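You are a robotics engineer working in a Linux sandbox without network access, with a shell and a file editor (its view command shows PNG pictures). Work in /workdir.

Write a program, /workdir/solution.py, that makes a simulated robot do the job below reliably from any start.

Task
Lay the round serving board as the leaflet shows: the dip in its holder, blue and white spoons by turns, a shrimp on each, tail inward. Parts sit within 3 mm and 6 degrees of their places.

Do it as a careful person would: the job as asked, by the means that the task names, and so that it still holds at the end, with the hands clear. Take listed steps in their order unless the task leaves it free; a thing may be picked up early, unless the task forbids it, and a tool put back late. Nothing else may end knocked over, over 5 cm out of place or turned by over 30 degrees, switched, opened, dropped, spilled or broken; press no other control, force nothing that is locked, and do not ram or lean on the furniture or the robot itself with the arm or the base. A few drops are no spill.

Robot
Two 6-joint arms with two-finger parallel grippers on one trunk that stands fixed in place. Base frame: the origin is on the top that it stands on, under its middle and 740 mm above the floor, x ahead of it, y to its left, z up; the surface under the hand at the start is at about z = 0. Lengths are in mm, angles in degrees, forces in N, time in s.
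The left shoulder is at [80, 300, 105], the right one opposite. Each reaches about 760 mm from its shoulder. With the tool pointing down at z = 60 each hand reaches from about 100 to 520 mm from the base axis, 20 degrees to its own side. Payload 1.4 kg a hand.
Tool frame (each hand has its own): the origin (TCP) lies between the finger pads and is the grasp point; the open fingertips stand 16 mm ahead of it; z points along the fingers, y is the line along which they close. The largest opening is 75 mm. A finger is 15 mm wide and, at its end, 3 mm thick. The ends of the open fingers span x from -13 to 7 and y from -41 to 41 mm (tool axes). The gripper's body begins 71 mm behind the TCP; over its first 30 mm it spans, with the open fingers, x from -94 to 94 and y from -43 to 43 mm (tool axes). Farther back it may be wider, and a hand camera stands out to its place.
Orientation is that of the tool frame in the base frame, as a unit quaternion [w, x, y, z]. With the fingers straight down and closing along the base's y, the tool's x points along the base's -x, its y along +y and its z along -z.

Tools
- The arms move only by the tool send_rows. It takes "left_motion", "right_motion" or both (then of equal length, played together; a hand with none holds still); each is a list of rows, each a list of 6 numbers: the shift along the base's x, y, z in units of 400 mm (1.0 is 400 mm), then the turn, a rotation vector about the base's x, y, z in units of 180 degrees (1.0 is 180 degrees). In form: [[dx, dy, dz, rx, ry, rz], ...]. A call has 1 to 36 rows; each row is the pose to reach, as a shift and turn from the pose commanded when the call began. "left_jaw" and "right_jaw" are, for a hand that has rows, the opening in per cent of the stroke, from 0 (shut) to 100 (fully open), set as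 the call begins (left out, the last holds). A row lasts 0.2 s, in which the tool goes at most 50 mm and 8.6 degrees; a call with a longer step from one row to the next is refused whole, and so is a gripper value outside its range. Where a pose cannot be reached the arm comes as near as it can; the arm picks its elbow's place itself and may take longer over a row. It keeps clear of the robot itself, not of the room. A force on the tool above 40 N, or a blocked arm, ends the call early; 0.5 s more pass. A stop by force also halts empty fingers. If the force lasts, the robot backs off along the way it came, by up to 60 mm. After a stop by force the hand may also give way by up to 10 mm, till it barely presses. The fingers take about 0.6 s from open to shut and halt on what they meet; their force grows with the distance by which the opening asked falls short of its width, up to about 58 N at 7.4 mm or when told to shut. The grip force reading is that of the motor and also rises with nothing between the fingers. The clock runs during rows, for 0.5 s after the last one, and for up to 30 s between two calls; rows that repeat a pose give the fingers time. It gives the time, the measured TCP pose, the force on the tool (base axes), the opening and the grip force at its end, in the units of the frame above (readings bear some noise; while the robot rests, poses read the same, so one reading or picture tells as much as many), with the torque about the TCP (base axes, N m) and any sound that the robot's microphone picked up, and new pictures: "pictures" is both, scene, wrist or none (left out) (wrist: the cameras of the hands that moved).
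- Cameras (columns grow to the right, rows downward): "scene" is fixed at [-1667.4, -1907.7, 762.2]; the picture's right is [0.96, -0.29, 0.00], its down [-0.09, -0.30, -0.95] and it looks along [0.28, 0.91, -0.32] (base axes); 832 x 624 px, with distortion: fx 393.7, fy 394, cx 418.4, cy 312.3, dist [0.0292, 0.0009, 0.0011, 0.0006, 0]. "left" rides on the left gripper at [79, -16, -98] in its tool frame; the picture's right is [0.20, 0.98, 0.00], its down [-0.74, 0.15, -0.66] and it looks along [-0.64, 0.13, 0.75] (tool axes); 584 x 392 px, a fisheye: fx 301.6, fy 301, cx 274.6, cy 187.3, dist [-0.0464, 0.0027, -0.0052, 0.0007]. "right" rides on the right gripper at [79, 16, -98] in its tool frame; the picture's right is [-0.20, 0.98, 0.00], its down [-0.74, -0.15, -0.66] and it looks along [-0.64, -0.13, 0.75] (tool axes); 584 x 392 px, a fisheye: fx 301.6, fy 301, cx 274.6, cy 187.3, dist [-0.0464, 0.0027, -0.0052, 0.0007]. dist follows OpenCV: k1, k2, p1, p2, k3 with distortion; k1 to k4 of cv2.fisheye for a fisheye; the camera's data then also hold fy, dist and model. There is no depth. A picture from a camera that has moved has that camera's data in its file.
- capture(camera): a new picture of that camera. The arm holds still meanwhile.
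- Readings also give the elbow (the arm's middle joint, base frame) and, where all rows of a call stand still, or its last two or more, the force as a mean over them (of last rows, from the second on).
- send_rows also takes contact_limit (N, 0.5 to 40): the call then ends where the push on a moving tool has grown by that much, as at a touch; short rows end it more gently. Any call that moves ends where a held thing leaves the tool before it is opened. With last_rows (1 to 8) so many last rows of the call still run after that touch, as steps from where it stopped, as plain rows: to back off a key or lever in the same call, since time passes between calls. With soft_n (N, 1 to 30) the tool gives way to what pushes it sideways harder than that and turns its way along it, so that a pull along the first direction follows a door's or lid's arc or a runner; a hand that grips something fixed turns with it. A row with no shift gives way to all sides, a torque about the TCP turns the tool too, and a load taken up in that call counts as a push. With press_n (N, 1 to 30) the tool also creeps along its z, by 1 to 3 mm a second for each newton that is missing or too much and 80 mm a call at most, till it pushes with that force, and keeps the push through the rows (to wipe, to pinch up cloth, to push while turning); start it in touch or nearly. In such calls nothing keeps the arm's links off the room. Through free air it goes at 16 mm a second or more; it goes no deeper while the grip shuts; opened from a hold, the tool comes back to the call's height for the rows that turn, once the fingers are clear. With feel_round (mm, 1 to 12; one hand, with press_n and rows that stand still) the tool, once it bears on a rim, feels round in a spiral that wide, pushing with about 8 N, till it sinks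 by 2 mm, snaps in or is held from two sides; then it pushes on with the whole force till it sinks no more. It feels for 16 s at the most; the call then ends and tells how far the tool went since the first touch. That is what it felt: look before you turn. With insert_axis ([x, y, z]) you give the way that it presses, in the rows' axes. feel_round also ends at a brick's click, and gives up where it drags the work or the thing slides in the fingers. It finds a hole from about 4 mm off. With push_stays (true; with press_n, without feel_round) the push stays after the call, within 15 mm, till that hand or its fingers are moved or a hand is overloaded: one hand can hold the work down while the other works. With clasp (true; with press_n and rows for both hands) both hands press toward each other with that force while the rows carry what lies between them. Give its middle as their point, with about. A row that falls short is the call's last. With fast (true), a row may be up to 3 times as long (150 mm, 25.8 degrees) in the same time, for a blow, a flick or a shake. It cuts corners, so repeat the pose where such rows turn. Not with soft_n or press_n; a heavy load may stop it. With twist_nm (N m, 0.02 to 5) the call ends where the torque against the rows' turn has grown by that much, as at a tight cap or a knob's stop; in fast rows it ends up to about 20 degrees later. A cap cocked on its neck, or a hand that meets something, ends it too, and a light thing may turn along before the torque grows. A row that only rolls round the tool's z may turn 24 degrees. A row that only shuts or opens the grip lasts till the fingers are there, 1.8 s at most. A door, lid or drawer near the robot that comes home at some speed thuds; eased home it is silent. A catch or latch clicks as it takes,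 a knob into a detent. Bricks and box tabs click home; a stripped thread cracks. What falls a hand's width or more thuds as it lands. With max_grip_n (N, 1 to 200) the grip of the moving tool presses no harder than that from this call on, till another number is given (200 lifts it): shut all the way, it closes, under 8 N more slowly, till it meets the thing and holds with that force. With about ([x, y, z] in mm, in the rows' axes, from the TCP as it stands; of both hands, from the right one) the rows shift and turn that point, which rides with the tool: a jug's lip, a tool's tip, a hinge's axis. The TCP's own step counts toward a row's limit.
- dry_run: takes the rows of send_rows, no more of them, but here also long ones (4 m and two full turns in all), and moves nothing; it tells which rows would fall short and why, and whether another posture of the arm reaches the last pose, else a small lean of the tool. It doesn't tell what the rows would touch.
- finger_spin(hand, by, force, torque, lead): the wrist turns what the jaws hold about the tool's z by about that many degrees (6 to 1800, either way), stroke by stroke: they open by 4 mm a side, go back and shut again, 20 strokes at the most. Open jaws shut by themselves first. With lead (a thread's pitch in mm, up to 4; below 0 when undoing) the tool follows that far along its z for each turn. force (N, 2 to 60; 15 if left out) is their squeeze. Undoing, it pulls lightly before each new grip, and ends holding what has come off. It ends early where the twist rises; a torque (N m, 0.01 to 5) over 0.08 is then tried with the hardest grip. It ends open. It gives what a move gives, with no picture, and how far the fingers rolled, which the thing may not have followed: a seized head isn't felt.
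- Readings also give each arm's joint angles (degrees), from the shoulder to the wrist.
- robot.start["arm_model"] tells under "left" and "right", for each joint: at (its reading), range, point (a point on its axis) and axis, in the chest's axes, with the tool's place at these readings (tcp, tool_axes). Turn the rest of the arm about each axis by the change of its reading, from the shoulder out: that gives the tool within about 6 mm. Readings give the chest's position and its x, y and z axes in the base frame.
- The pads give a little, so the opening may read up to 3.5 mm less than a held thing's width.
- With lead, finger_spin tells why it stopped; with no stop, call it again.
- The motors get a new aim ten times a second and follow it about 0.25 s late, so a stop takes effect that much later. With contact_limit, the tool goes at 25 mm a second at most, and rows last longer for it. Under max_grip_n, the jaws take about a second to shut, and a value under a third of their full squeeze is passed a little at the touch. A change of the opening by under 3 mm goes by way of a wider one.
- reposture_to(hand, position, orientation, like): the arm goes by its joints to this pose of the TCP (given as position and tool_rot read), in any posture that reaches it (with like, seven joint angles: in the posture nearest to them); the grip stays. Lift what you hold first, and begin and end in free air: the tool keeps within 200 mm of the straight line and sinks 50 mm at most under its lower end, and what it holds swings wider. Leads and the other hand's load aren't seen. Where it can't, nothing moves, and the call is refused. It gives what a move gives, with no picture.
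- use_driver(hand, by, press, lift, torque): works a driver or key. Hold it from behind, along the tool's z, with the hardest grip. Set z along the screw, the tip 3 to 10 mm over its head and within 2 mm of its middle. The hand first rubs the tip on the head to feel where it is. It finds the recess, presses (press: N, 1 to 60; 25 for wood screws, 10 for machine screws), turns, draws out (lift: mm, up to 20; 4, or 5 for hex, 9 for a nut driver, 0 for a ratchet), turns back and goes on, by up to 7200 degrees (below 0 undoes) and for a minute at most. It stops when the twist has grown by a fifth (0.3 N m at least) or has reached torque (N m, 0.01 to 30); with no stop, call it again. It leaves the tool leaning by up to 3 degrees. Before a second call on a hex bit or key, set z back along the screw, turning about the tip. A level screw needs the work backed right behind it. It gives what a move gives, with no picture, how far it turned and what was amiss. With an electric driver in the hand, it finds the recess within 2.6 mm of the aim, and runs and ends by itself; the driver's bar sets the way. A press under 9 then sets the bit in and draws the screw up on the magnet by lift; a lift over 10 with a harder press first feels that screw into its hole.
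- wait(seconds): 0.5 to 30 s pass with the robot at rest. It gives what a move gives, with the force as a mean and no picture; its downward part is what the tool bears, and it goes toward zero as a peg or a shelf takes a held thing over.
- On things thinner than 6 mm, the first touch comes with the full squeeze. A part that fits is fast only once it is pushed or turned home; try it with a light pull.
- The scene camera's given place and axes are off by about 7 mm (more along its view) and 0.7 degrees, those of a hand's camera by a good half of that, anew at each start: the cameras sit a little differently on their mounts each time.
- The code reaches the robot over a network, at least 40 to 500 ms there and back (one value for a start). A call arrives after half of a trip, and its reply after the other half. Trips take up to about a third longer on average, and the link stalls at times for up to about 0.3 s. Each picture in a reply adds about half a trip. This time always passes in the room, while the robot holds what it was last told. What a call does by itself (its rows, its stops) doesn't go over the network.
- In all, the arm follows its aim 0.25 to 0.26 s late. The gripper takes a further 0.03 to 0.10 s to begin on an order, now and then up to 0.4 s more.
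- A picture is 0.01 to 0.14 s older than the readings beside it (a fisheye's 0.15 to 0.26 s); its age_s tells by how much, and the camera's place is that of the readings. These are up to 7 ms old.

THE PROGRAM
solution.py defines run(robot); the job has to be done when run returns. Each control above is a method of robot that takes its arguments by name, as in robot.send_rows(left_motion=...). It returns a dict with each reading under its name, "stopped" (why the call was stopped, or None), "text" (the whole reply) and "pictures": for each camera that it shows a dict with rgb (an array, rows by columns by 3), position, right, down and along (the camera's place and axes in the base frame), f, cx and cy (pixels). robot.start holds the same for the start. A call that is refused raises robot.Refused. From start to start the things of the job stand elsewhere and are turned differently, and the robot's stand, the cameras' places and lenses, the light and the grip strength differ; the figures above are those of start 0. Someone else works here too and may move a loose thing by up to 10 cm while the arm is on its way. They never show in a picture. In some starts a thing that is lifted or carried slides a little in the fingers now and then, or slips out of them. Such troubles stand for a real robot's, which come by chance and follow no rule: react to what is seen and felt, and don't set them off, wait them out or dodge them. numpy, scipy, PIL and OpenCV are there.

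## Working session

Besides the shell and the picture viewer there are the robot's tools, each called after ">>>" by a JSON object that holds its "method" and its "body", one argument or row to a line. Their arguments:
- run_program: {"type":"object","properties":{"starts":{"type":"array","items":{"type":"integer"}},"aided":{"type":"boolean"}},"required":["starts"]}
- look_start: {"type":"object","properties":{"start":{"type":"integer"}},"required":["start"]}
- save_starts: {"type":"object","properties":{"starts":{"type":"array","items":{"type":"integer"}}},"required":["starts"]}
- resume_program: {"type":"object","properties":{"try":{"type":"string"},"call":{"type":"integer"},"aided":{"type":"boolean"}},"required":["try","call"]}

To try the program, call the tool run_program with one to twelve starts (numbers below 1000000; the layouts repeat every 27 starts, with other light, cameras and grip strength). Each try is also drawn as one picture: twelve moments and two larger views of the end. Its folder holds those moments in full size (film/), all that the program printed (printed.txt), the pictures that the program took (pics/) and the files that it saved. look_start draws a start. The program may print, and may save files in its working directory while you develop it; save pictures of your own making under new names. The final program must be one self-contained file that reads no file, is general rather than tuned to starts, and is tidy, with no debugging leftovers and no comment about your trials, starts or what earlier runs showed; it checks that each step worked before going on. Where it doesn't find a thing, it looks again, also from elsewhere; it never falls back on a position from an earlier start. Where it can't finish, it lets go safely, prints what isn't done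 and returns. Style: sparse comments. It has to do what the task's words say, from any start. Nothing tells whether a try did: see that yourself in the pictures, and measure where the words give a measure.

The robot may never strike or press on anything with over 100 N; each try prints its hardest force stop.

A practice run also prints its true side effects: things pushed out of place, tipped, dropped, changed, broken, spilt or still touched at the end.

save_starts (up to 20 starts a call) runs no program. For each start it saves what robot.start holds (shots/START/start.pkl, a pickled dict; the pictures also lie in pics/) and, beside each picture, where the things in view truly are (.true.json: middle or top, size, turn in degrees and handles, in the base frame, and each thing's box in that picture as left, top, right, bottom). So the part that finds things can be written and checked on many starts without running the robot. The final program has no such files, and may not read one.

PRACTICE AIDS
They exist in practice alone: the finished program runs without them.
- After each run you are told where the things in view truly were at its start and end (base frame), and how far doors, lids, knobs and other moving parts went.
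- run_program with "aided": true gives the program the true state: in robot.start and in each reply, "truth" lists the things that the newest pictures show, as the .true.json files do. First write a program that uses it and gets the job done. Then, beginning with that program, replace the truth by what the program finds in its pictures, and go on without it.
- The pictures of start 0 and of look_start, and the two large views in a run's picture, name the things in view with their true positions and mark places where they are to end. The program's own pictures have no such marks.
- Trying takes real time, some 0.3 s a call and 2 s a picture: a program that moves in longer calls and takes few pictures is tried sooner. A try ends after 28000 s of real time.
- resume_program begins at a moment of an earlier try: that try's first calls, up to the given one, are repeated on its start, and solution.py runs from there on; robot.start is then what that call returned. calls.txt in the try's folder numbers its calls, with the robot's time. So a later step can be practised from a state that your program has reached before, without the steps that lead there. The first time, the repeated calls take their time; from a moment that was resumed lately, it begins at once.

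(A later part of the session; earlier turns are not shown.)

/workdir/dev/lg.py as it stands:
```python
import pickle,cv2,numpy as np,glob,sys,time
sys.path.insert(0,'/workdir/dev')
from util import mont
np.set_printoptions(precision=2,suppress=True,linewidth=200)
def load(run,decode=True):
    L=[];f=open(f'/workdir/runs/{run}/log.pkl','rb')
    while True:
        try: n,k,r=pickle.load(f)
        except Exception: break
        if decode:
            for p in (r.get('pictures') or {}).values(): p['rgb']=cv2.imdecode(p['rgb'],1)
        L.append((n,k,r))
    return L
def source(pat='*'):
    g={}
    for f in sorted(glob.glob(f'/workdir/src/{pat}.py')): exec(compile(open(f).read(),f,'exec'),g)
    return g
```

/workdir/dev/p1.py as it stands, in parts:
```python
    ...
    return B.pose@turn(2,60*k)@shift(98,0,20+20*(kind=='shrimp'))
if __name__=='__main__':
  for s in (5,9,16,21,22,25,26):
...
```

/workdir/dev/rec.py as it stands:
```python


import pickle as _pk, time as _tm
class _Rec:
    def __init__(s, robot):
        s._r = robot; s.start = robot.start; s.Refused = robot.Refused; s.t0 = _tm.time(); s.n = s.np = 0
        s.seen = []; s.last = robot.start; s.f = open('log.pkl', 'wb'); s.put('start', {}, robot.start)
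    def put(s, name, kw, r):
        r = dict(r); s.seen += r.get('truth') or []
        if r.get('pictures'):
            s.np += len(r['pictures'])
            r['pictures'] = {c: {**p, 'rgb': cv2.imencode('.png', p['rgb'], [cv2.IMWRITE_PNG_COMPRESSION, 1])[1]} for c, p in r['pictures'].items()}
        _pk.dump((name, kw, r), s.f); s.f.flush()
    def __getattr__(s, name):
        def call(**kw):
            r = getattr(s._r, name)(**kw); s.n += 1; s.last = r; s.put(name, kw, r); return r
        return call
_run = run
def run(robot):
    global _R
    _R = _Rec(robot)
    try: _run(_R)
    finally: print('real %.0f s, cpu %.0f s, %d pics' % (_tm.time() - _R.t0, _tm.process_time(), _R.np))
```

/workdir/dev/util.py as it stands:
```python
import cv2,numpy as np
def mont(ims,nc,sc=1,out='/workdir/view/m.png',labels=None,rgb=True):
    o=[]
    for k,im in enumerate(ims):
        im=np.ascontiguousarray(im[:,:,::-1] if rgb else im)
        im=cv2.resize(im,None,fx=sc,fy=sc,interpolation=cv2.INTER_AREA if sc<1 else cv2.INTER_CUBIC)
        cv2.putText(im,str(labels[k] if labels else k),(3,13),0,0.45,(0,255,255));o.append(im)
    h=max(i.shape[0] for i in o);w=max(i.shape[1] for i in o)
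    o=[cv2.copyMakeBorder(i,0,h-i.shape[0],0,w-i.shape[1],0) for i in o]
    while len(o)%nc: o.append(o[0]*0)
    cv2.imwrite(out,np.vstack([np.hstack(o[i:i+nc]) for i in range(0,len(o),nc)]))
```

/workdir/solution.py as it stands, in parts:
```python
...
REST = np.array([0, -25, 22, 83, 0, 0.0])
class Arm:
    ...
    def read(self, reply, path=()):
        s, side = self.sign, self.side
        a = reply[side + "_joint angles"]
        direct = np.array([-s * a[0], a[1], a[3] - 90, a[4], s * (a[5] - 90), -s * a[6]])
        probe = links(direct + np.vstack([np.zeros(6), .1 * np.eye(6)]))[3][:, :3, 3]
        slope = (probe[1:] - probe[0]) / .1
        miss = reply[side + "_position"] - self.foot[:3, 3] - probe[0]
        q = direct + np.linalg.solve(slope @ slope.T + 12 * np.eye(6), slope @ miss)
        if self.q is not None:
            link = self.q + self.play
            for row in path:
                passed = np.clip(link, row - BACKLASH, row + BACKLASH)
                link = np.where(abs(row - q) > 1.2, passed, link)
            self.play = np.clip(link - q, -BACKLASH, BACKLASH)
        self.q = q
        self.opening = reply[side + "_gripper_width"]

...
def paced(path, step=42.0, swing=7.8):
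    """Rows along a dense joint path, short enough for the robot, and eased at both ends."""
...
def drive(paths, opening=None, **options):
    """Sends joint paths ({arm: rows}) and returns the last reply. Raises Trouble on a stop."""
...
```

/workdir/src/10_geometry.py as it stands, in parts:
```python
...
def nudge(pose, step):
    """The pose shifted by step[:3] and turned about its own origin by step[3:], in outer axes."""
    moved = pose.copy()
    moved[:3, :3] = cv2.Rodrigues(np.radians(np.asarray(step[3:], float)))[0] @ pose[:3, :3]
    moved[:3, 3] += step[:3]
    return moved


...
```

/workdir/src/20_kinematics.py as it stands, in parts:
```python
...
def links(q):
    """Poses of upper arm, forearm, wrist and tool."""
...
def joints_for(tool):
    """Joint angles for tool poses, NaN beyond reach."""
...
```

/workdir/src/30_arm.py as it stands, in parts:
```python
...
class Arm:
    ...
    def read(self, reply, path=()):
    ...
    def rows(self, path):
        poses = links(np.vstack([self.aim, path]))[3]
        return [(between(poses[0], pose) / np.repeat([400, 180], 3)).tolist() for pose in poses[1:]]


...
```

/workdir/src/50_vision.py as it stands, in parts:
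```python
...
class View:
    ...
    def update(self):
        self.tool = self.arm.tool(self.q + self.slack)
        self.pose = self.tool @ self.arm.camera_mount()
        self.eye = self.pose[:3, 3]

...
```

>>> {"method": "run_program", "body": {
  "starts": [39,40,46,53],
  "aided": true
}}

```text
start 39: the program ran to its end; ended at 342 s after 189 calls; force stops 0; side effects: none; picture: runs/012_start39/film.png
truly, at the start (base frame, mm): round serving board middle [260.0, 34.0, 12.0], turned 20.0 degrees; blue tasting spoon middle [210.0, 286.0, 17.0], turned 93.0 degrees; white tasting spoon middle [190.0, 479.0, 17.0], turned -2.0 degrees; baked kataifi shrimp middle [228.0, -342.0, 18.0], turned -94.0 degrees; blue tasting spoon middle [300.0, 295.0, 17.0], turned 76.0 degrees; baked kataifi shrimp middle [247.0, -223.0, 18.0], turned -2.0 degrees; white tasting spoon middle [309.0, 485.0, 17.0], turned 93.0 degrees; baked kataifi shrimp middle [292.0, -338.0, 18.0], turned 50.0 degrees; blue tasting spoon middle [377.0, 335.0, 17.0], turned 90.0 degrees; baked kataifi shrimp middle [343.0, -246.0, 18.0], turned -88.0 degrees; white tasting spoon middle [450.0, 486.0, 17.0], turned -2.0 degrees; baked kataifi shrimp middle [418.0, -193.0, 14.0], turned -102.0 degrees; copper dip holder middle [489.0, 340.0, 14.0], turned -83.0 degrees; pepper dip cup middle [554.0, -282.0, 21.0], turned 56.0 degrees; aluminium oven tray middle [285.0, -295.0, 6.0], turned -90.0 degrees; leaflet middle [602.0, -6.0, 133.0], turned -89.0 degrees
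truly, at the end (base frame, mm): round serving board middle [260.0, 34.0, 12.0], turned 20.0 degrees; blue tasting spoon middle [210.0, 286.0, 17.0], turned 93.0 degrees; white tasting spoon middle [190.0, 479.0, 17.0], turned -2.0 degrees; baked kataifi shrimp middle [228.0, -342.0, 18.0], turned -94.0 degrees; blue tasting spoon middle [300.0, 295.0, 17.0], turned 76.0 degrees; baked kataifi shrimp middle [248.0, -221.0, 18.0], turned -3.0 degrees; white tasting spoon middle [311.0, 486.0, 17.0], turned 94.0 degrees; baked kataifi shrimp middle [292.0, -338.0, 18.0], turned 49.0 degrees; blue tasting spoon middle [378.0, 335.0, 17.0], turned 90.0 degrees; baked kataifi shrimp middle [343.0, -246.0, 18.0], turned -88.0 degrees; white tasting spoon middle [450.0, 486.0, 17.0], turned -2.0 degrees; baked kataifi shrimp middle [418.0, -193.0, 14.0], turned -102.0 degrees; copper dip holder middle [491.0, 340.0, 14.0], turned -84.0 degrees; pepper dip cup middle [476.0, -300.0, 21.0], turned 54.0 degrees; aluminium oven tray middle [285.0, -295.0, 6.0], turned -90.0 degrees; leaflet middle [605.0, -9.0, 133.0], turned -88.0 degrees
real 359 s, cpu 29 s, 61 pics

start 40: the program ran to its end; ended at 335 s after 193 calls; force stops 0; side effects: none; picture: runs/012_start40/film.png
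truly, at the start (base frame, mm): round serving board middle [270.0, 128.0, 12.0], turned 180.0 degrees; blue tasting spoon middle [180.0, 399.0, 17.0], turned 155.0 degrees; baked kataifi shrimp middle [211.0, -85.0, 18.0], turned -31.0 degrees; white tasting spoon middle [126.0, 585.0, 17.0], turned -46.0 degrees; blue tasting spoon middle [304.0, 368.0, 17.0], turned 92.0 degrees; baked kataifi shrimp middle [282.0, -112.0, 18.0], turned -96.0 degrees; white tasting spoon middle [278.0, 561.0, 17.0], turned 66.0 degrees; baked kataifi shrimp middle [324.0, -386.0, 14.0], turned -151.0 degrees; blue tasting spoon middle [394.0, 355.0, 17.0], turned 98.0 degrees; baked kataifi shrimp middle [438.0, -203.0, 14.0], turned -37.0 degrees; white tasting spoon middle [408.0, 567.0, 17.0], turned 72.0 degrees; baked kataifi shrimp middle [485.0, -331.0, 14.0], turned -112.0 degrees; copper dip holder middle [497.0, 425.0, 14.0], turned -165.0 degrees; pepper dip cup middle [534.0, -152.0, 21.0], turned -100.0 degrees; aluminium oven tray middle [281.0, -160.0, 6.0], turned -90.0 degrees; leaflet middle [557.0, 137.0, 133.0], turned -95.0 degrees
truly, at the end (base frame, mm): round serving board middle [270.0, 128.0, 12.0], turned 180.0 degrees; blue tasting spoon middle [180.0, 399.0, 17.0], turned 155.0 degrees; baked kataifi shrimp middle [213.0, -85.0, 18.0], turned -31.0 degrees; white tasting spoon middle [126.0, 585.0, 17.0], turned -46.0 degrees; blue tasting spoon middle [304.0, 369.0, 17.0], turned 92.0 degrees; baked kataifi shrimp middle [282.0, -112.0, 18.0], turned -96.0 degrees; white tasting spoon middle [277.0, 559.0, 17.0], turned 66.0 degrees; baked kataifi shrimp middle [324.0, -386.0, 14.0], turned -151.0 degrees; blue tasting spoon middle [394.0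, 355.0, 17.0], turned 98.0 degrees; baked kataifi shrimp middle [438.0, -203.0, 14.0], turned -37.0 degrees; white tasting spoon middle [408.0, 567.0, 17.0], turned 72.0 degrees; baked kataifi shrimp middle [485.0, -331.0, 14.0], turned -112.0 degrees; copper dip holder middle [500.0, 426.0, 14.0], turned -165.0 degrees; pepper dip cup middle [531.0, -154.0, 21.0], turned -100.0 degrees; spacer sleeve middle [125.0, -630.0, 31.0], turned -90.0 degrees; leaflet middle [560.0, 135.0, 133.0], turned -95.0 degrees
real 357 s, cpu 34 s, 63 pics

start 46: the program crashed; ended at 146 s after 52 calls; force stops 0; side effects: none; picture: runs/012_start46/film.png
truly, at the start (base frame, mm): round serving board middle [278.0, -343.0, 12.0], turned 10.0 degrees; baked kataifi shrimp middle [56.0, -521.0, 14.0], turned 94.0 degrees; white tasting spoon middle [199.0, 84.0, 17.0], turned -120.0 degrees; baked kataifi shrimp middle [33.0, -757.0, 14.0], turned -144.0 degrees; blue tasting spoon middle [291.0, -108.0, 17.0], turned 81.0 degrees; baked kataifi shrimp middle [247.0, -574.0, 18.0], turned 99.0 degrees; white tasting spoon middle [292.0, 41.0, 17.0], turned 92.0 degrees; baked kataifi shrimp middle [244.0, -661.0, 18.0], turned -48.0 degrees; blue tasting spoon middle [372.0, -90.0, 17.0], turned 82.0 degrees; baked kataifi shrimp middle [352.0, -585.0, 18.0], turned -89.0 degrees; white tasting spoon middle [425.0, 71.0, 17.0], turned 143.0 degrees; baked kataifi shrimp middle [351.0, -681.0, 18.0], turned -94.0 degrees; copper dip holder middle [511.0, -50.0, 14.0], turned -6.0 degrees; pepper dip cup middle [488.0, -688.0, 21.0], turned 71.0 degrees; brass crank middle [367.0, 338.0, 17.0], turned -78.0 degrees; domed brass lid middle [240.0,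 350.0, 12.0], turned -90.0 degrees
truly, at the end (base frame, mm): round serving board middle [278.0, -343.0, 12.0], turned 10.0 degrees; blue tasting spoon middle [144.0, -87.0, 17.0], turned -142.0 degrees; baked kataifi shrimp middle [56.0, -521.0, 14.0], turned 94.0 degrees; white tasting spoon middle [199.0, 84.0, 17.0], turned -120.0 degrees; baked kataifi shrimp middle [33.0, -757.0, 14.0], turned -144.0 degrees; blue tasting spoon middle [291.0, -108.0, 17.0], turned 81.0 degrees; baked kataifi shrimp middle [247.0, -574.0, 18.0], turned 99.0 degrees; white tasting spoon middle [292.0, 41.0, 17.0], turned 92.0 degrees; baked kataifi shrimp middle [244.0, -661.0, 18.0], turned -48.0 degrees; blue tasting spoon middle [372.0, -90.0, 17.0], turned 82.0 degrees; baked kataifi shrimp middle [352.0, -585.0, 18.0], turned -89.0 degrees; white tasting spoon middle [425.0, 71.0, 17.0], turned 143.0 degrees; baked kataifi shrimp middle [351.0, -681.0, 18.0], turned -94.0 degrees; copper dip holder middle [511.0, -50.0, 14.0], turned -6.0 degrees; pepper dip cup middle [488.0, -688.0, 21.0], turned 71.0 degrees; domed brass lid middle [240.0, 350.0, 12.0], turned -90.0 degrees
real 183 s, cpu 31 s, 44 pics
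Traceback (most recent call last):
  File "solution.py", line 1214, in run
    try: _run(_R)
         ~~~~^^^^
  File "solution.py", line 1156, in run
    S.glide(arm,shift(z=45)@tool);note(' fb',settle_fb(S,arm,shift(z=45)@tool),'ilc',settle_ilc(S,arm,shift(z=45)@tool))
    ~~~~~~~^^^^^^^^^^^^^^^^^^^^^^
  File "solution.py", line 971, in glide
    raise Trouble(f"the {arm.side} arm is too short")
<run_path>.Trouble: the right arm is too short

start 53: the program crashed; ended at 169 s after 56 calls; force stops 0; side effects: none; picture: runs/012_start53/film.png
truly, at the start (base frame, mm): round serving board middle [327.0, 239.0, 12.0], turned -98.0 degrees; blue tasting spoon middle [107.0, 481.0, 17.0], turned 84.0 degrees; baked kataifi shrimp middle [160.0, -1.0, 18.0], turned -89.0 degrees; white tasting spoon middle [103.0, 632.0, 17.0], turned 5.0 degrees; baked kataifi shrimp middle [136.0, -107.0, 18.0], turned -62.0 degrees; blue tasting spoon middle [282.0, 486.0, 17.0], turned 67.0 degrees; baked kataifi shrimp middle [221.0, -6.0, 18.0], turned -100.0 degrees; white tasting spoon middle [248.0, 649.0, 17.0], turned 91.0 degrees; baked kataifi shrimp middle [323.0, -274.0, 14.0], turned 20.0 degrees; blue tasting spoon middle [471.0, 530.0, 17.0], turned 63.0 degrees; baked kataifi shrimp middle [277.0, -10.0, 18.0], turned -92.0 degrees; white tasting spoon middle [499.0, 682.0, 17.0], turned -40.0 degrees; baked kataifi shrimp middle [471.0, -194.0, 14.0], turned 138.0 degrees; copper dip holder middle [582.0, 508.0, 14.0], turned 107.0 degrees; pepper dip cup middle [375.0, -36.0, 21.0], turned -151.0 degrees; aluminium oven tray middle [216.0, -54.0, 6.0], turned -94.0 degrees
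truly, at the end (base frame, mm): round serving board middle [327.0, 239.0, 12.0], turned -98.0 degrees; blue tasting spoon middle [107.0, 481.0, 17.0], turned 84.0 degrees; baked kataifi shrimp middle [160.0, -1.0, 18.0], turned -89.0 degrees; white tasting spoon middle [103.0, 632.0, 17.0], turned 5.0 degrees; baked kataifi shrimp middle [136.0, -107.0, 18.0], turned -62.0 degrees; blue tasting spoon middle [282.0, 486.0, 17.0], turned 67.0 degrees; baked kataifi shrimp middle [221.0, -6.0, 18.0], turned -100.0 degrees; white tasting spoon middle [248.0, 649.0, 17.0], turned 91.0 degrees; baked kataifi shrimp middle [323.0, -274.0, 14.0], turned 20.0 degrees; blue tasting spoon middle [471.0, 530.0, 17.0], turned 63.0 degrees; white tasting spoon middle [499.0, 682.0, 17.0], turned -40.0 degrees; baked kataifi shrimp middle [471.0, -194.0, 14.0], turned 138.0 degrees; copper dip holder middle [582.0, 508.0, 14.0], turned 107.0 degrees; pepper dip cup middle [375.0, -36.0, 21.0], turned -151.0 degrees; spacer sleeve middle [125.0, -530.0, 31.0], turned -90.0 degrees; spacer sleeve middle [85.0, -585.0, 31.0], turned -90.0 degrees
real 208 s, cpu 44 s, 46 pics
Traceback (most recent call last):
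  File "solution.py", line 1214, in run
    try: _run(_R)
         ~~~~^^^^
  File "solution.py", line 1156, in run
    S.glide(arm,shift(z=45)@tool);note(' fb',settle_fb(S,arm,shift(z=45)@tool),'ilc',settle_ilc(S,arm,shift(z=45)@tool))
    ~~~~~~~^^^^^^^^^^^^^^^^^^^^^^
  File "solution.py", line 971, in glide
    raise Trouble(f"the {arm.side} arm is too short")
<run_path>.Trouble: the left arm is too short
```

```bash
cd /workdir && cat runs/012_start39/notes.txt; grep -v '^\[[0-9]* [0-9]*s\]    ' runs/012_start40/notes.txt; head -1 runs/012_start46/notes.txt runs/012_start53/notes.txt
```

```text
[45 100s] survey 38 views [(array([500., -12.]), 0.51)]
[45 100s] left [ 0.1  0.1  0.6  4.5 -0.6  2.1  1.7  1.   1.1  0.1  0.4 -0.7  7.2  2.6 -7.7 -0.1 -0.4]
[45 100s] right [ 0.3  1.   1.2 -0.5 -0.2  1.7 -3.2 -0.7  0.1 -0.7 -0.   0.6 -7.2 -2.7 -2.9 -0.3 -0.8]
[45 100s]    board [247.5  34.4  -0.4] 19.51 est-true [-11.6   4.5  -1.5] yaw -0.5 tilt 0.0/0 z [0.0, 23.0]
[45 100s]    holder [477.7 342.   -0.1] 0.0 est-true [-11.3   2.    1.6] yaw 0.0 tilt 0.1/0 z [0.0, 28.0]
[45 100s]    dip [ 543.5 -283.4    0.1] 0.0 est-true [-10.5  -1.4   0.1] yaw 0.0 tilt 0.0/0 z [0.0, 41.0]
[45 100s]    blue spoon [198.3 262.1   0.1] 93.45 est-true [ 2.4 13.1  1.6] yaw 0.5 tilt 0.2/0 z [0.0, 34.0]
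[45 100s]    blue spoon [281.5 271.7   0.1] 75.94 est-true [-1.5 12.3  1.7] yaw -0.1 tilt 0.2/0 z [0.0, 34.0]
[45 100s]    blue spoon [364.7 311.5   0.1] 90.21 est-true [ 2.1 12.4  1.7] yaw 0.2 tilt 0.2/0 z [0.0, 34.0]
[45 100s]    white spoon [298.4 463.3   0.1] 93.56 est-true [ 4.5 11.9  1.7] yaw 0.6 tilt 0.2/0 z [0.0, 34.0]
[45 100s]    white spoon [151.2 483.4  -0. ] -2.63 est-true [-13.4   2.6   1.6] yaw -0.6 tilt 0.1/0 z [0.0, 34.0]
[45 100s]    white spoon [413.9 490.9   0.1] -2.63 est-true [-10.8   3.3   1.7] yaw -0.6 tilt 0.1/0 z [0.0, 34.0]
[45 100s]    shrimp [ 248.  -223.    16.8] -2.18 est-true [-13.3   0.   -0.5] yaw -0.2 tilt 0.1/0 z [4.0, 33.0]
[45 100s]    shrimp [ 287.8 -327.6   17. ] 50.32 est-true [-9.   9.9 -0.2] yaw 0.3 tilt 0.0/0 z [4.0, 33.0]
[45 100s]    shrimp [ 124.1 -204.7   13.3] 112.89 est-true [ 5.3 12.3 -0. ] yaw -0.1 tilt 0.0/0 z [0.0, 29.0]
[45 100s]    shrimp [ 402.7 -206.5   13.8] -101.48 est-true [  1.9 -12.3   0.5] yaw 0.5 tilt 0.0/0 z [0.0, 29.0]
[45 100s]    shrimp [ 213.3 -356.5   17.5] -94.52 est-true [  1.3 -13.5   0.2] yaw -0.5 tilt 0.0/0 z [4.0, 33.0]
[45 100s]    shrimp [ 330.1 -260.3   17.1] -88.22 est-true [ -0.4 -13.4  -0.2] yaw -0.2 tilt 0.0/0 z [4.0, 33.0]
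[45 100s] holder left 0.65 7.92
[48 132s]  hover 0.89 [-2.4 -0.7  2.   0.  -0.  -0. ] est-true [-13.7   1.3   3.7] yaw 0.0 tilt 0.1/0 z [0.0, 28.0]
[59 146s]  fb [3.6 2.3 0.6 1.8 1.1 1.2 3.7] ilc [4.8 1.1 1.7 1.4]
[63 151s]  down [-1.9  1.  -6.8 -0.1  1.  -0.1] [7.1 3.8 3.4 1.2]
[64 153s]  grip 56.2 10.2 [-0.1 -1.  -0.6 -0.  -0.1 -0.2]
[65 154s]  closed 56.2 0.87 0.68 [-0.4 -1.1 -0.2 -0.1 -0.  -0.2] est-true [-13.9   1.2   4.1] yaw 0.0 tilt 0.1/0 z [0.0, 28.0]
[67 156s]  lifted 56.2 0.85 0.68 [-0.6 -0.3  0.5 -0.1  1.1  0. ] est-true [-13.8   1.9   4.6] yaw 0.0 tilt 1.9/1 z [51.0, 80.0]
[71 162s]  back 0.87 est-true [-13.5   1.4   4.8] yaw 0.0 tilt 0.1/0 z [0.0, 28.0]
[71 162s] dip right 1.14 16.01
[74 172s]  hover 0.96 [-1.3 -4.6 -0.6 -0.1 -0.1 -0. ] est-true [-11.8  -6.   -0.5] yaw 0.0 tilt 0.1/0 z [0.0, 41.0]
[85 186s]  fb [6.  4.1 3.5 3.4 1.6 0.9 1.2] ilc [4.7 0.8 4.9 1.3]
[89 190s]  down [ 1.4 -0.8  1.8  0.1 -0.7 -0.2] [2.4 1.6 1.7 2.5]
[90 195s]  grip 0.0 6.3 [-0.   0.7  1.7 -0.   0.4  0. ]
[91 196s]  closed 0.0 0.0 0.81 [-0.3  0.7  1.6 -0.   0.4  0. ] est-true [66.2 12.  -0.5] yaw 0.0 tilt 0.1/0 z [0.0, 41.0]
[93 199s]  lifted 0.0 0.0 0.81 [-0.  0.  0.  0.  0.  0.] est-true [54.3 12.1 59.3] yaw 0.0 tilt 0.3/0 z [0.0, 41.0]
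[97 205s]  back 0.0 est-true [66.  12.6  1.1] yaw 0.0 tilt 0.3/0 z [0.0, 41.0]
[97 205s] blue spoon left 0.63 0.19
[100 216s]  hover 0.91 [-1.6  0.  -1.6  0.   0.  -0.1] est-true [ 2.1 13.9  0.1] yaw 0.1 tilt 0.2/0 z [0.0, 34.0]
[111 230s]  fb [3.  0.9 0.4 0.4 0.8 0.7 0.7] ilc [0.6 1.4 1.3 2.5]
[115 234s]  down [-2.5 -0.8 -4.9 -0.1  0.7  0.3] [5.6 1.6 3.8 1.6]
[116 237s]  grip 43.0 11.2 [ 0.3  0.7 -0.8  0.1 -0.   0.3]
[117 238s]  closed 43.0 0.98 0.67 [-0.8  0.6 -0.4  0.2 -0.  -0.2] est-true [ 1.8 13.7  0.6] yaw -0.4 tilt 0.2/0 z [0.0, 35.0]
[119 240s]  lifted 43.0 0.96 0.69 [-0.6 -0.1 -0.6 -0.5  0.4 -0.2] est-true [ 1.6 14.  -0.4] yaw -0.6 tilt 0.7/1 z [52.0, 87.0]
[123 246s]  back 0.95 est-true [ 1.5 14.2  0.2] yaw -0.3 tilt 0.2/0 z [0.0, 34.0]
[123 246s] white spoon left 0.63 0.15
[125 253s]  hover 0.97 [-1.8 -0.6  0.6 -0.   0.  -0.5] est-true [ 3.9 13.5  2.3] yaw 0.0 tilt 0.2/0 z [0.0, 34.0]
[136 267s]  fb [4.1 1.1 0.8 0.9 0.8 1.2 1. ] ilc [1.7 1.7 1.3 3.8]
[140 271s]  down [-1.1 -1.2 -5.5 -0.2  0.5  0.2] [5.7 1.4 2.  0.4]
[141 273s]  grip 43.2 12.8 [-0.5  0.4  0.1  0.   0.2  0.3]
[142 274s]  closed 43.2 0.87 0.78 [0.8 0.3 0.8 0.  0.4 1.8] est-true [ 3.3 13.7  3.2] yaw 0.6 tilt 0.4/0 z [0.0, 34.0]
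[144 277s]  lifted 43.2 0.74 0.78 [-0.2 -0.   0.5 -0.3  0.5 -0.1] est-true [ 3.2 14.4  3.8] yaw 0.4 tilt 1.7/1 z [52.0, 89.0]
[148 282s]  back 0.97 est-true [ 3.9 13.9  2.9] yaw 0.3 tilt 0.5/0 z [0.0, 34.0]
[148 282s] shrimp right 0.58 7.92
[151 290s]  hover 0.94 [-2.6  0.7  0.   0.   0.  -0.2] est-true [-16.    0.7  -0.4] yaw -0.4 tilt 0.1/0 z [4.0, 33.0]
[162 304s]  fb [3.2 1.  0.9 1.  1.1 0.8 0.8] ilc [0.6 1.5 1.5 2.4]
[166 308s]  down [-2.1 -0.6 -3.5 -0.3  0.4  0.3] [4.1 0.9 1.5 0.8]
[167 310s]  grip 25.4 6.3 [0.  0.8 0.5 0.1 0.  0.1]
[168 311s]  closed 25.4 0.77 0.68 [-0.4  1.2 -0.3  0.2  0.2  0.4] est-true [-17.3   0.1  -2.1] yaw 0.9 tilt 0.3/2 z [4.0, 34.0]
[170 314s]  lifted 25.4 0.75 0.69 [ 0.3 -0.3  0.  -0.1 -0.7 -0.2] est-true [-15.    0.8  -2.6] yaw 0.8 tilt 0.3/2 z [59.0, 90.0]
[174 320s]  back 0.92 est-true [-15.8   0.3  -0.3] yaw -0.1 tilt 0.4/0 z [4.0, 33.0]
[188 340s] touch [27.1 24.6 23.5 20.5 19.  17.9 14.6 12.4 11.1 10.7 10.5]
[49 131s] survey 40 views [(array([472., 172.]), 0.67)]
[49 131s] left [ 0.4  0.5 -0.7 -0.3 -0.4 -1.1 -1.4  0.2 -0.8  0.  -0.  -0.2 -5.7  2.9 -2.9  0.3 -0.7]
[49 131s] right [-0.2  0.8  0.2  0.7  1.2  3.8 -2.5  1.   0.1 -0.2  0.2 -0.7  5.8 -3.  -4.9 -0.5 -0.6]
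[49 131s] holder left 0.95 15.94
[52 144s]  hover 0.87 [-1.4  2.   2.4  0.  -0.  -0. ] est-true [-1.7  6.2  4.1] yaw 0.0 tilt 0.0/0 z [0.0, 28.0]
[63 157s]  fb [3.6 2.7 1.2 2.3 3.1 0.9 1.8] ilc [3.1 1.1 3.  1.1]
[67 161s]  down [ 0.6  0.7 -7.5 -0.2  0.8 -0. ] [7.5 6.6 2.5 2. ]
[68 163s]  grip 56.8 15.3 [ 2.6 -1.5  2.3 -0.4 -0.4 -0.2]
[69 164s]  closed 56.8 0.95 0.65 [ 4.3 -2.4  2.5  0.1  0.3 -0.2] est-true [-0.   5.2  4.3] yaw 0.0 tilt 0.9/0 z [0.0, 28.0]
[71 166s]  lifted 56.8 0.94 0.65 [-0.9  0.5  0.7  0.6  1.   0. ] est-true [-1.7  5.1  4.9] yaw 0.0 tilt 2.4/1 z [55.0, 83.0]
[75 172s]  back 0.92 est-true [-2.   5.   5.1] yaw 0.0 tilt 0.4/0 z [0.0, 28.0]
[75 172s] dip right 0.8 16.01
[78 181s]  hover 0.97 [-3.3  1.7 -1.2 -0.  -0.  -0. ] est-true [-2.4  2.9 -1.1] yaw 0.0 tilt 0.1/0 z [0.0, 41.0]
[89 194s]  fb [5.4 2.1 5.9 3.2 2.6 2.1 4.9] ilc [3.8 4.  1.9 4.5]
[93 198s]  down [ 1.4  1.5  3.5  0.3 -0.5  0.2] [4.1 1.5 1.5 4.2]
[94 201s]  grip 47.6 15.1 [ 1.9  1.   2.3 -0.  -0.2 -0.2]
[95 201s]  closed 47.6 0.97 0.74 [ 0.8 -0.7  3.   0.3  0.1 -0.2] est-true [-2.5  2.1 -0.4] yaw 0.0 tilt 0.4/0 z [0.0, 41.0]
[97 204s]  lifted 47.6 0.9 0.73 [-0.3  0.2  0.2  0.5  0.8 -0. ] est-true [-2.5  3.2  0.3] yaw 0.0 tilt 1.1/1 z [64.0, 105.0]
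[101 210s]  back 0.97 est-true [-2.7  3.5 -1. ] yaw 0.0 tilt 0.2/0 z [0.0, 41.0]
[101 210s] blue spoon left 0.66 0.23
[104 219s]  hover 0.85 [ 0.5  0.6 -1.  -0.1  0.   0.2] est-true [3.5 1.3 0.6] yaw 0.0 tilt 0.3/0 z [0.0, 34.0]
[115 233s]  fb [4.2 1.1 1.3 0.8 1.3 1.  0.9] ilc [1.1 1.6 3.4 1.6]
[119 236s]  down [-1.8 -0.8 -4.  -0.   0.5  0.2] [4.5 2.1 2.  0.7]
[120 239s]  grip 43.0 13.3 [-1.7  0.1 -1.  -0.1  0.2 -0.2]
[121 240s]  closed 43.0 0.82 0.78 [ 0.4  1.1 -1.3 -0.6  0.3  1.1] est-true [ 4.5 -0.6  0.1] yaw 1.3 tilt 0.8/0 z [0.0, 35.0]
[123 242s]  lifted 43.0 0.92 0.79 [ 0.4  0.3 -0.5 -1.2 -0.3 -1. ] est-true [ 3.7  1.  -0.3] yaw 0.3 tilt 0.8/1 z [52.0, 88.0]
[127 247s]  back 0.83 est-true [ 4.   1.2 -0. ] yaw 0.8 tilt 1.0/0 z [0.0, 34.0]
[127 247s] white spoon left 0.66 7.76
[129 250s]  hover 0.96 [-1.   0.   0.8 -0.   0.  -0.1] est-true [3.1 4.3 2.3] yaw 0.0 tilt 0.3/0 z [0.0, 34.0]
[140 264s]  fb [7.3 1.7 2.4 1.5 1.9 1.8 2.2] ilc [1.5 1.3 2.  1.5]
[144 267s]  down [-0.1 -1.6 -5.  -0.4  0.3 -0. ] [5.2 0.9 2.9 1.4]
[145 270s]  grip 43.0 13.4 [-1.1 -1.9 -0.9 -0.3  0.2 -0. ]
[146 270s]  closed 43.0 0.85 0.81 [-0.7 -2.2 -0.5 -0.2  0.2 -0. ] est-true [3.1 3.8 2.8] yaw 0.0 tilt 0.2/0 z [0.0, 34.0]
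[148 273s]  lifted 43.0 0.79 0.8 [ 0.1  0.1  0.4 -0.1  0.4 -0.1] est-true [2.8 4.5 3.1] yaw 0.1 tilt 2.1/2 z [51.0, 89.0]
[152 278s]  back 0.95 est-true [3.9 4.6 2.8] yaw 0.2 tilt 0.5/0 z [0.0, 34.0]
[152 278s] shrimp right 0.58 0.1
[155 285s]  hover 0.96 [-0.7  2.8  0.3  0.   0.  -0.2] est-true [-3.5  2.9 -0. ] yaw -0.0 tilt 0.1/0 z [4.0, 33.0]
[166 298s]  fb [5.9 2.6 3.8 1.3 1.5 0.8 2.3] ilc [0.5 1.  0.6 1.5]
[170 302s]  down [-1.5  0.  -4.2 -0.4  0.3  0.2] [4.4 1.2 0.9 1.5]
[171 304s]  grip 25.8 5.2 [ 1.1  0.8 -0.3 -0.1 -0.   0. ]
[172 305s]  closed 25.8 0.88 0.67 [ 0.3 -0.3 -0.8  0.2  0.3  0.5] est-true [-4.1  2.2 -1.5] yaw 0.4 tilt 0.5/1 z [4.0, 33.0]
[174 308s]  lifted 25.8 0.88 0.69 [ 0.3  0.1  0.2  0.3 -0.9  0.2] est-true [-4.1  3.3 -1.2] yaw 0.6 tilt 0.5/0 z [59.0, 88.0]
[178 313s]  back 0.95 est-true [-5.  3. -0.] yaw -0.1 tilt 0.4/0 z [4.0, 33.0]
[192 333s] touch [25.1 23.6 22.6 19.9 17.8 16.4 15.7 15.7 15.6 15.6 15.4]
==> runs/012_start46/notes.txt <==
[49 132s] survey 40 views [(array([448., 640.]), 0.62), (array([ 540., -376.]), 0.5)]

==> runs/012_start53/notes.txt <==
[54 160s] survey 42 views [(array([508., 124.]), 0.54)]
```

```bash
cd /workdir/dev && cat > j5.py <<'E'
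from lg import *
globals().update(source('[1-7]0*'))
for s in list(range(27,39)):
    p=pickle.load(open(f'../runs/011_start{s}/log.pkl','rb'))[2]['pictures']
    print(s,[(p[c]['f'],p[c]['fy'],p[c]['cx'],p[c]['cy'],p[c]['dist'].tolist()) for c in('left','right')])
L=load('012_start39',False);last=None
for i,(n,k,r) in enumerate(L):
    x=[(t['name'][:8],t['centre'],t['yaw'],t['size']) for t in r.get('truth',[]) if 'leaf' in t['name'] or 'cup' in t['name']]
    if x!=last and len(x)==2: print(i,x);last=x
E
python j5.py
```

```text
27 [(301.6, 301.0, 274.6, 187.3, [-0.0464, 0.0027, -0.0052, 0.0007]), (301.6, 301.0, 274.6, 187.3, [-0.0464, 0.0027, -0.0052, 0.0007])]
28 [(301.6, 301.0, 274.6, 187.3, [-0.0464, 0.0027, -0.0052, 0.0007]), (301.6, 301.0, 274.6, 187.3, [-0.0464, 0.0027, -0.0052, 0.0007])]
29 [(301.6, 301.0, 274.6, 187.3, [-0.0464, 0.0027, -0.0052, 0.0007]), (301.6, 301.0, 274.6, 187.3, [-0.0464, 0.0027, -0.0052, 0.0007])]
30 [(301.6, 301.0, 274.6, 187.3, [-0.0464, 0.0027, -0.0052, 0.0007]), (301.6, 301.0, 274.6, 187.3, [-0.0464, 0.0027, -0.0052, 0.0007])]
31 [(301.6, 301.0, 274.6, 187.3, [-0.0464, 0.0027, -0.0052, 0.0007]), (301.6, 301.0, 274.6, 187.3, [-0.0464, 0.0027, -0.0052, 0.0007])]
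32 [(301.6, 301.0, 274.6, 187.3, [-0.0464, 0.0027, -0.0052, 0.0007]), (301.6, 301.0, 274.6, 187.3, [-0.0464, 0.0027, -0.0052, 0.0007])]
33 [(301.6, 301.0, 274.6, 187.3, [-0.0464, 0.0027, -0.0052, 0.0007]), (301.6, 301.0, 274.6, 187.3, [-0.0464, 0.0027, -0.0052, 0.0007])]
34 [(301.6, 301.0, 274.6, 187.3, [-0.0464, 0.0027, -0.0052, 0.0007]), (301.6, 301.0, 274.6, 187.3, [-0.0464, 0.0027, -0.0052, 0.0007])]
35 [(301.6, 301.0, 274.6, 187.3, [-0.0464, 0.0027, -0.0052, 0.0007]), (301.6, 301.0, 274.6, 187.3, [-0.0464, 0.0027, -0.0052, 0.0007])]
36 [(301.6, 301.0, 274.6, 187.3, [-0.0464, 0.0027, -0.0052, 0.0007]), (301.6, 301.0, 274.6, 187.3, [-0.0464, 0.0027, -0.0052, 0.0007])]
37 [(301.6, 301.0, 274.6, 187.3, [-0.0464, 0.0027, -0.0052, 0.0007]), (301.6, 301.0, 274.6, 187.3, [-0.0464, 0.0027, -0.0052, 0.0007])]
38 [(301.6, 301.0, 274.6, 187.3, [-0.0464, 0.0027, -0.0052, 0.0007]), (301.6, 301.0, 274.6, 187.3, [-0.0464, 0.0027, -0.0052, 0.0007])]
0 [('pepper d', [554.0, -282.0, 21.0], 56.0, [48.0, 48.0, 41.0]), ('leaflet', [602.0, -6.0, 133.0], -89.0, [420.0, 193.0, 265.0])]
75 [('pepper d', [490.0, -297.0, 21.0], 53.0, [48.0, 48.0, 41.0]), ('leaflet', [602.0, -6.0, 133.0], -89.0, [420.0, 193.0, 265.0])]
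76 [('pepper d', [476.0, -300.0, 21.0], 54.0, [48.0, 48.0, 41.0]), ('leaflet', [602.0, -6.0, 133.0], -89.0, [420.0, 193.0, 265.0])]
90 [('pepper d', [476.0, -300.0, 21.0], 54.0, [48.0, 48.0, 41.0]), ('leaflet', [605.0, -9.0, 133.0], -88.0, [420.0, 193.0, 265.0])]
```

```bash
cd /workdir/dev && cat > j6.py <<'E'
from lg import *
globals().update(source('[1-7]0*'))
class R: pass
def replay(run):
    L=load(run,False);r=R();r.start=L[0][2];arms=[Arm(r,s) for s in('left','right')];out=[]
    for i,(n,k,rep) in enumerate(L[1:],1):
        for a in arms:
            if a.side+'_motion' in k:
                P=links(a.aim)[3];rows=joints_for(np.array([nudge(P,np.array(x)*np.repeat([400,180],3)) for x in k[a.side+'_motion']]))
                q0=a.q;a0=a.aim;a.read(rep,rows);a.aim=a.q.copy() if rep['stopped'] else rows[-1];out.append(dict(i=i,side=a.side,rows=rows,a0=a0,q0=q0,q=a.q,rep=rep,k=k))
    return out
if __name__=='__main__':
  for run,lo,hi in (('012_start39',73,89),('012_start40',154,170)):
    for o in replay(run):
        if lo<=o['i']<=hi: print(o['i'],len(o['rows']),'dcmd',o['rows'][-1]-o['a0'],'dq',o['q']-o['q0'],'lead',o['rows'][-1]-o['q'])
    print(o['q'])
E
python j6.py
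```

```text
73 20 dcmd [ 91.3   72.64 -72.72  -2.65  11.53 -43.92] dq [ 91.12  71.13 -71.55  -2.46  11.52 -42.89] lead [ 0.11  0.91 -0.46  0.02  0.34 -0.53]
74 1 dcmd [-0.  0. -0.  0.  0.  0.] dq [ 0.02  0.02 -0.02  0.05  0.01 -0.01] lead [ 0.09  0.89 -0.43 -0.03  0.33 -0.52]
75 3 dcmd [-0.49  2.99 -1.77 -1.2   0.02 -0.51] dq [-0.21  3.08 -1.71 -0.7  -0.   -0.5 ] lead [-0.2   0.81 -0.5  -0.53  0.35 -0.53]
76 1 dcmd [-0.26  0.83 -0.5  -0.56  0.42 -0.59] dq [-0.16  0.49 -0.52 -1.12  0.31 -0.6 ] lead [-0.29  1.14 -0.48  0.03  0.46 -0.52]
77 1 dcmd [-0.19  0.34  0.14  0.94  0.11  0.16] dq [-0.26  0.91 -0.27  0.93  0.18 -0.  ] lead [-0.22  0.57 -0.06  0.04  0.38 -0.37]
78 1 dcmd [ 0.92 -1.73  0.75 -0.76 -0.9   0.11] dq [ 0.35 -0.01 -0.   -0.29 -0.28  0.  ] lead [ 0.35 -1.16  0.7  -0.42 -0.23 -0.26]
79 1 dcmd [-0.1  -0.58  0.3  -0.07  0.07  0.08] dq [ 0.09 -0.86  1.11 -0.54 -0.1  -0.09] lead [ 0.15 -0.87 -0.12  0.04 -0.06 -0.09]
80 1 dcmd [-0.86  1.72 -1.1   0.83  0.67  0.64] dq [-0.34 -0.02 -0.47  0.38  0.19  0.49] lead [-0.37  0.86 -0.74  0.5   0.42  0.05]
81 1 dcmd [ 0.11  0.27 -0.34  0.15  0.12 -0.78] dq [-0.03  0.03 -0.07  0.06  0.22 -0.4 ] lead [-0.23  1.11 -1.01  0.59  0.32 -0.33]
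82 6 dcmd [ 0.85 -1.41  1.14 -0.91 -0.86  0.78] dq [ 0.38  1.11 -0.77  0.53 -0.01 -0.1 ] lead [ 0.24 -1.41  0.9  -0.85 -0.53  0.55]
83 6 dcmd [-0.09 -0.82  0.5  -0.5  -0.23  0.22] dq [-0.01 -0.77  0.4  -0.63 -0.51  0.4 ] lead [ 0.17 -1.46  1.01 -0.72 -0.26  0.37]
84 6 dcmd [-0.07 -0.05  0.11  0.13  0.27 -0.18] dq [-0.2   0.01  1.01 -0.2   0.4  -0.2 ] lead [ 0.31 -1.53  0.1  -0.4  -0.38  0.4 ]
85 6 dcmd [ 0.13 -0.07 -0.9   0.32 -0.13  0.02] dq [ 0.29 -0.23 -0.73  0.28 -0.2  -0.  ] lead [ 0.15 -1.36 -0.07 -0.36 -0.31  0.43]
86 6 dcmd [ -0.42  -1.05  14.86 -11.98   0.45  -0.43] dq [ -0.14  -1.96  14.32 -11.71   0.02   0.  ] lead [-0.13 -0.45  0.47 -0.64  0.12 -0.  ]
87 1 dcmd [-0.48 -0.47  0.47 -0.67  0.37  0.  ] dq [-0.24 -0.01 -0.01 -0.31  0.19  0.1 ] lead [-0.37 -0.91  0.96 -0.99  0.31 -0.1 ]
88 1 dcmd [ 0.11 -0.46  0.49 -0.36 -0.09  0.03] dq [-0.01 -0.12  0.3  -0.18  0.1  -0.1 ] lead [-0.25 -1.25  1.15 -1.17  0.12  0.03]
89 1 dcmd [ 0.07 -0.3   0.19 -0.17 -0.65 -0.01] dq [-0.11 -0.49  1.01 -0.89 -0.   -0.  ] lead [-0.06 -1.06  0.32 -0.44 -0.53  0.02]
[-55.63  33.71 -23.9   75.49   0.19  -3.  ]
154 15 dcmd [134.47  24.74   0.21 -16.55  -0.4   71.29] dq [133.88  23.83  -0.   -15.34   0.18  71.1 ] lead [ 0.19  0.52  0.61 -0.94 -0.19  0.09]
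155 1 dcmd [ 0. -0.  0.  0.  0.  0.] dq [ 0.02 -0.01 -0.01  0.    0.01  0.  ] lead [ 0.18  0.53  0.61 -0.94 -0.2   0.09]
156 3 dcmd [ 0.55  0.9   2.48 -3.39  0.    0.72] dq [ 0.6   0.97  2.25 -3.31  0.01  0.6 ] lead [ 0.13  0.46  0.84 -1.01 -0.2   0.21]
157 1 dcmd [ 0.48  0.48  0.84 -1.04 -0.13  0.27] dq [ 0.7   0.14  1.34 -1.4  -0.01  0.7 ] lead [-0.09  0.8   0.34 -0.66 -0.32 -0.22]
158 1 dcmd [-0.96  0.34 -1.24  1.42 -0.13 -0.43] dq [-0.4   0.57 -0.19  0.63 -0.09 -0.11] lead [-0.66  0.57 -0.71  0.13 -0.36 -0.55]
159 1 dcmd [-0.33 -1.39 -0.31 -0.76 -0.13 -0.43] dq [-0.61 -0.19 -0.39 -0.1  -0.11 -0.8 ] lead [-0.37 -0.63 -0.63 -0.53 -0.38 -0.18]
160 1 dcmd [ 1.29 -0.08  1.11 -0.18  0.11  0.98] dq [ 0.75 -0.3   0.05 -0.24 -0.06  0.81] lead [ 0.16 -0.41  0.43 -0.47 -0.2  -0.  ]
161 1 dcmd [-0.96  1.22 -0.13  0.14  0.06 -0.78] dq [-0.61  0.08  0.2  -0.09  0.09 -0.7 ] lead [-0.18  0.73  0.1  -0.24 -0.24 -0.08]
162 1 dcmd [ 0.96  0.18 -0.67  0.8   0.07  0.78] dq [ 0.37  0.53 -0.16  0.61 -0.02  0.5 ] lead [ 0.4   0.38 -0.41 -0.05 -0.14  0.2 ]
163 6 dcmd [-0.   -0.18  0.8  -0.76  0.52  0.  ] dq [ 0.2  -0.3  -0.19 -0.29 -0.2   0.2 ] lead [ 0.21  0.5   0.58 -0.52  0.58  0.  ]
164 6 dcmd [-0.12 -0.05  0.18 -0.17  0.28 -0.33] dq [-0.01  0.09  0.16 -0.23  0.4  -0.4 ] lead [ 0.09  0.36  0.59 -0.46  0.46  0.07]
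165 6 dcmd [-0.11 -0.14  0.02  0.06 -0.12  0.07] dq [-0.08 -0.3   0.04  0.13 -0.19  0.1 ] lead [ 0.06  0.52  0.57 -0.54  0.53  0.05]
166 6 dcmd [-0.03  0.16 -0.02 -0.08  0.07 -0.03] dq [-0.3   0.31 -0.19 -0.1   0.1  -0.2 ] lead [ 0.32  0.36  0.74 -0.52  0.5   0.22]
167 4 dcmd [ -0.08   2.55   6.92 -10.01  -0.6    0.02] dq [  0.12   2.36   7.24 -10.02   0.02   0.2 ] lead [ 0.12  0.56  0.41 -0.51 -0.12  0.03]
168 1 dcmd [ 0.48  0.58  0.41 -0.54  0.04  0.39] dq [ 0.46  0.7   0.31 -0.29 -0.13  0.4 ] lead [ 0.14  0.44  0.52 -0.76  0.04  0.03]
169 1 dcmd [-0.96 -1.15  0.1  -0.25 -0.01 -0.78] dq [-0.36 -0.07  0.15 -0.39  0.02 -0.4 ] lead [-0.45 -0.64  0.47 -0.63  0.01 -0.35]
170 1 dcmd [-0.12 -0.09 -0.14  1.17 -0.    0.11] dq [-0.   -0.4   0.21  0.21 -0.    0.1 ] lead [-0.58 -0.33  0.12  0.33  0.01 -0.34]
[-39.1   22.51  -4.3   73.59  -0.5    1.6 ]
```

```bash
cd /workdir && cat > dev/ex8.py <<'E'
def run(robot):
    arms=[Arm(robot,s) for s in('left','right')];rng=np.random.default_rng(1)
    drive({a:paced(np.linspace(a.aim,REST,40)) for a in arms})
    drive({a:paced(np.linspace(a.aim,np.r_[90*a.sign,REST[1:]],40)) for a in arms})
    for q in ((95,5,8,77,3,20),(100,25,-15,72,-5,-40),(105,45,-42,66,8,30)):
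        drive({a:paced(np.linspace(a.aim,np.array(q)*[a.sign,1,1,1,1,1],40)) for a in arms})
        for i in range(170):
            P={}
            for a in arms:
                on=[[1,0,0,1,0,0],[0,0,1,0,1,0],[0,0,0,1,1,1],[0,1,0,0,0,1],[1,1,1,1,1,1]][i%5]
                A=rng.uniform(.2,1,6)*[1.4,2.6,2.2,2.2,1.6,1.6]*rng.choice([-1,1],6)*on
                P[a]=[a.q+A,a.q]
            drive(P)
E
cat src/[1-3]0*.py dev/ex8.py dev/rec.py > solution.py
cd dev && cat > j7.py <<'E'
from j6 import *
for run in('012_start39','012_start40'):
    last=None
    for o in replay(run):
        x=[(t['centre'],t['yaw']) for t in o['rep'].get('truth',[]) if 'leaf' in t['name']]
        if x and x!=last: print(run,o['i'],o['side'],x,o['q'],o['rep'][o['side']+'_position']);last=x
L=load('012_start39');M=load('012_start40')
mont([L[74][2]['pictures']['right']['rgb'],L[91][2]['pictures']['right']['rgb'],M[95][2]['pictures']['right']['rgb'],L[65][2]['pictures']['left']['rgb'],L[142][2]['pictures']['left']['rgb'],L[168][2]['pictures']['right']['rgb']],3,.9)
E
python j7.py
```

```text
012_start39 6 left [([602.0, -6.0, 133.0], -89.0)] [-22.15   9.1  -13.29  79.51  11.63  14.81] [373.2, 220.7, 205.7]
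012_start39 90 right [([605.0, -9.0, 133.0], -88.0)] [  0.61  47.49 -36.12  65.48  11.5  -44.5 ] [551.4, -291.8, 50.1]
012_start40 6 left [([557.0, 137.0, 133.0], -95.0)] [-22.11   9.78 -14.72  80.    11.5   14.7 ] [376.0, 219.2, 208.3]
012_start40 77 right [([560.0, 135.0, 133.0], -95.0)] [ 18.08  45.89 -48.1   77.12  -8.71  28.1 ] [515.3, -156.3, 114.9]
```

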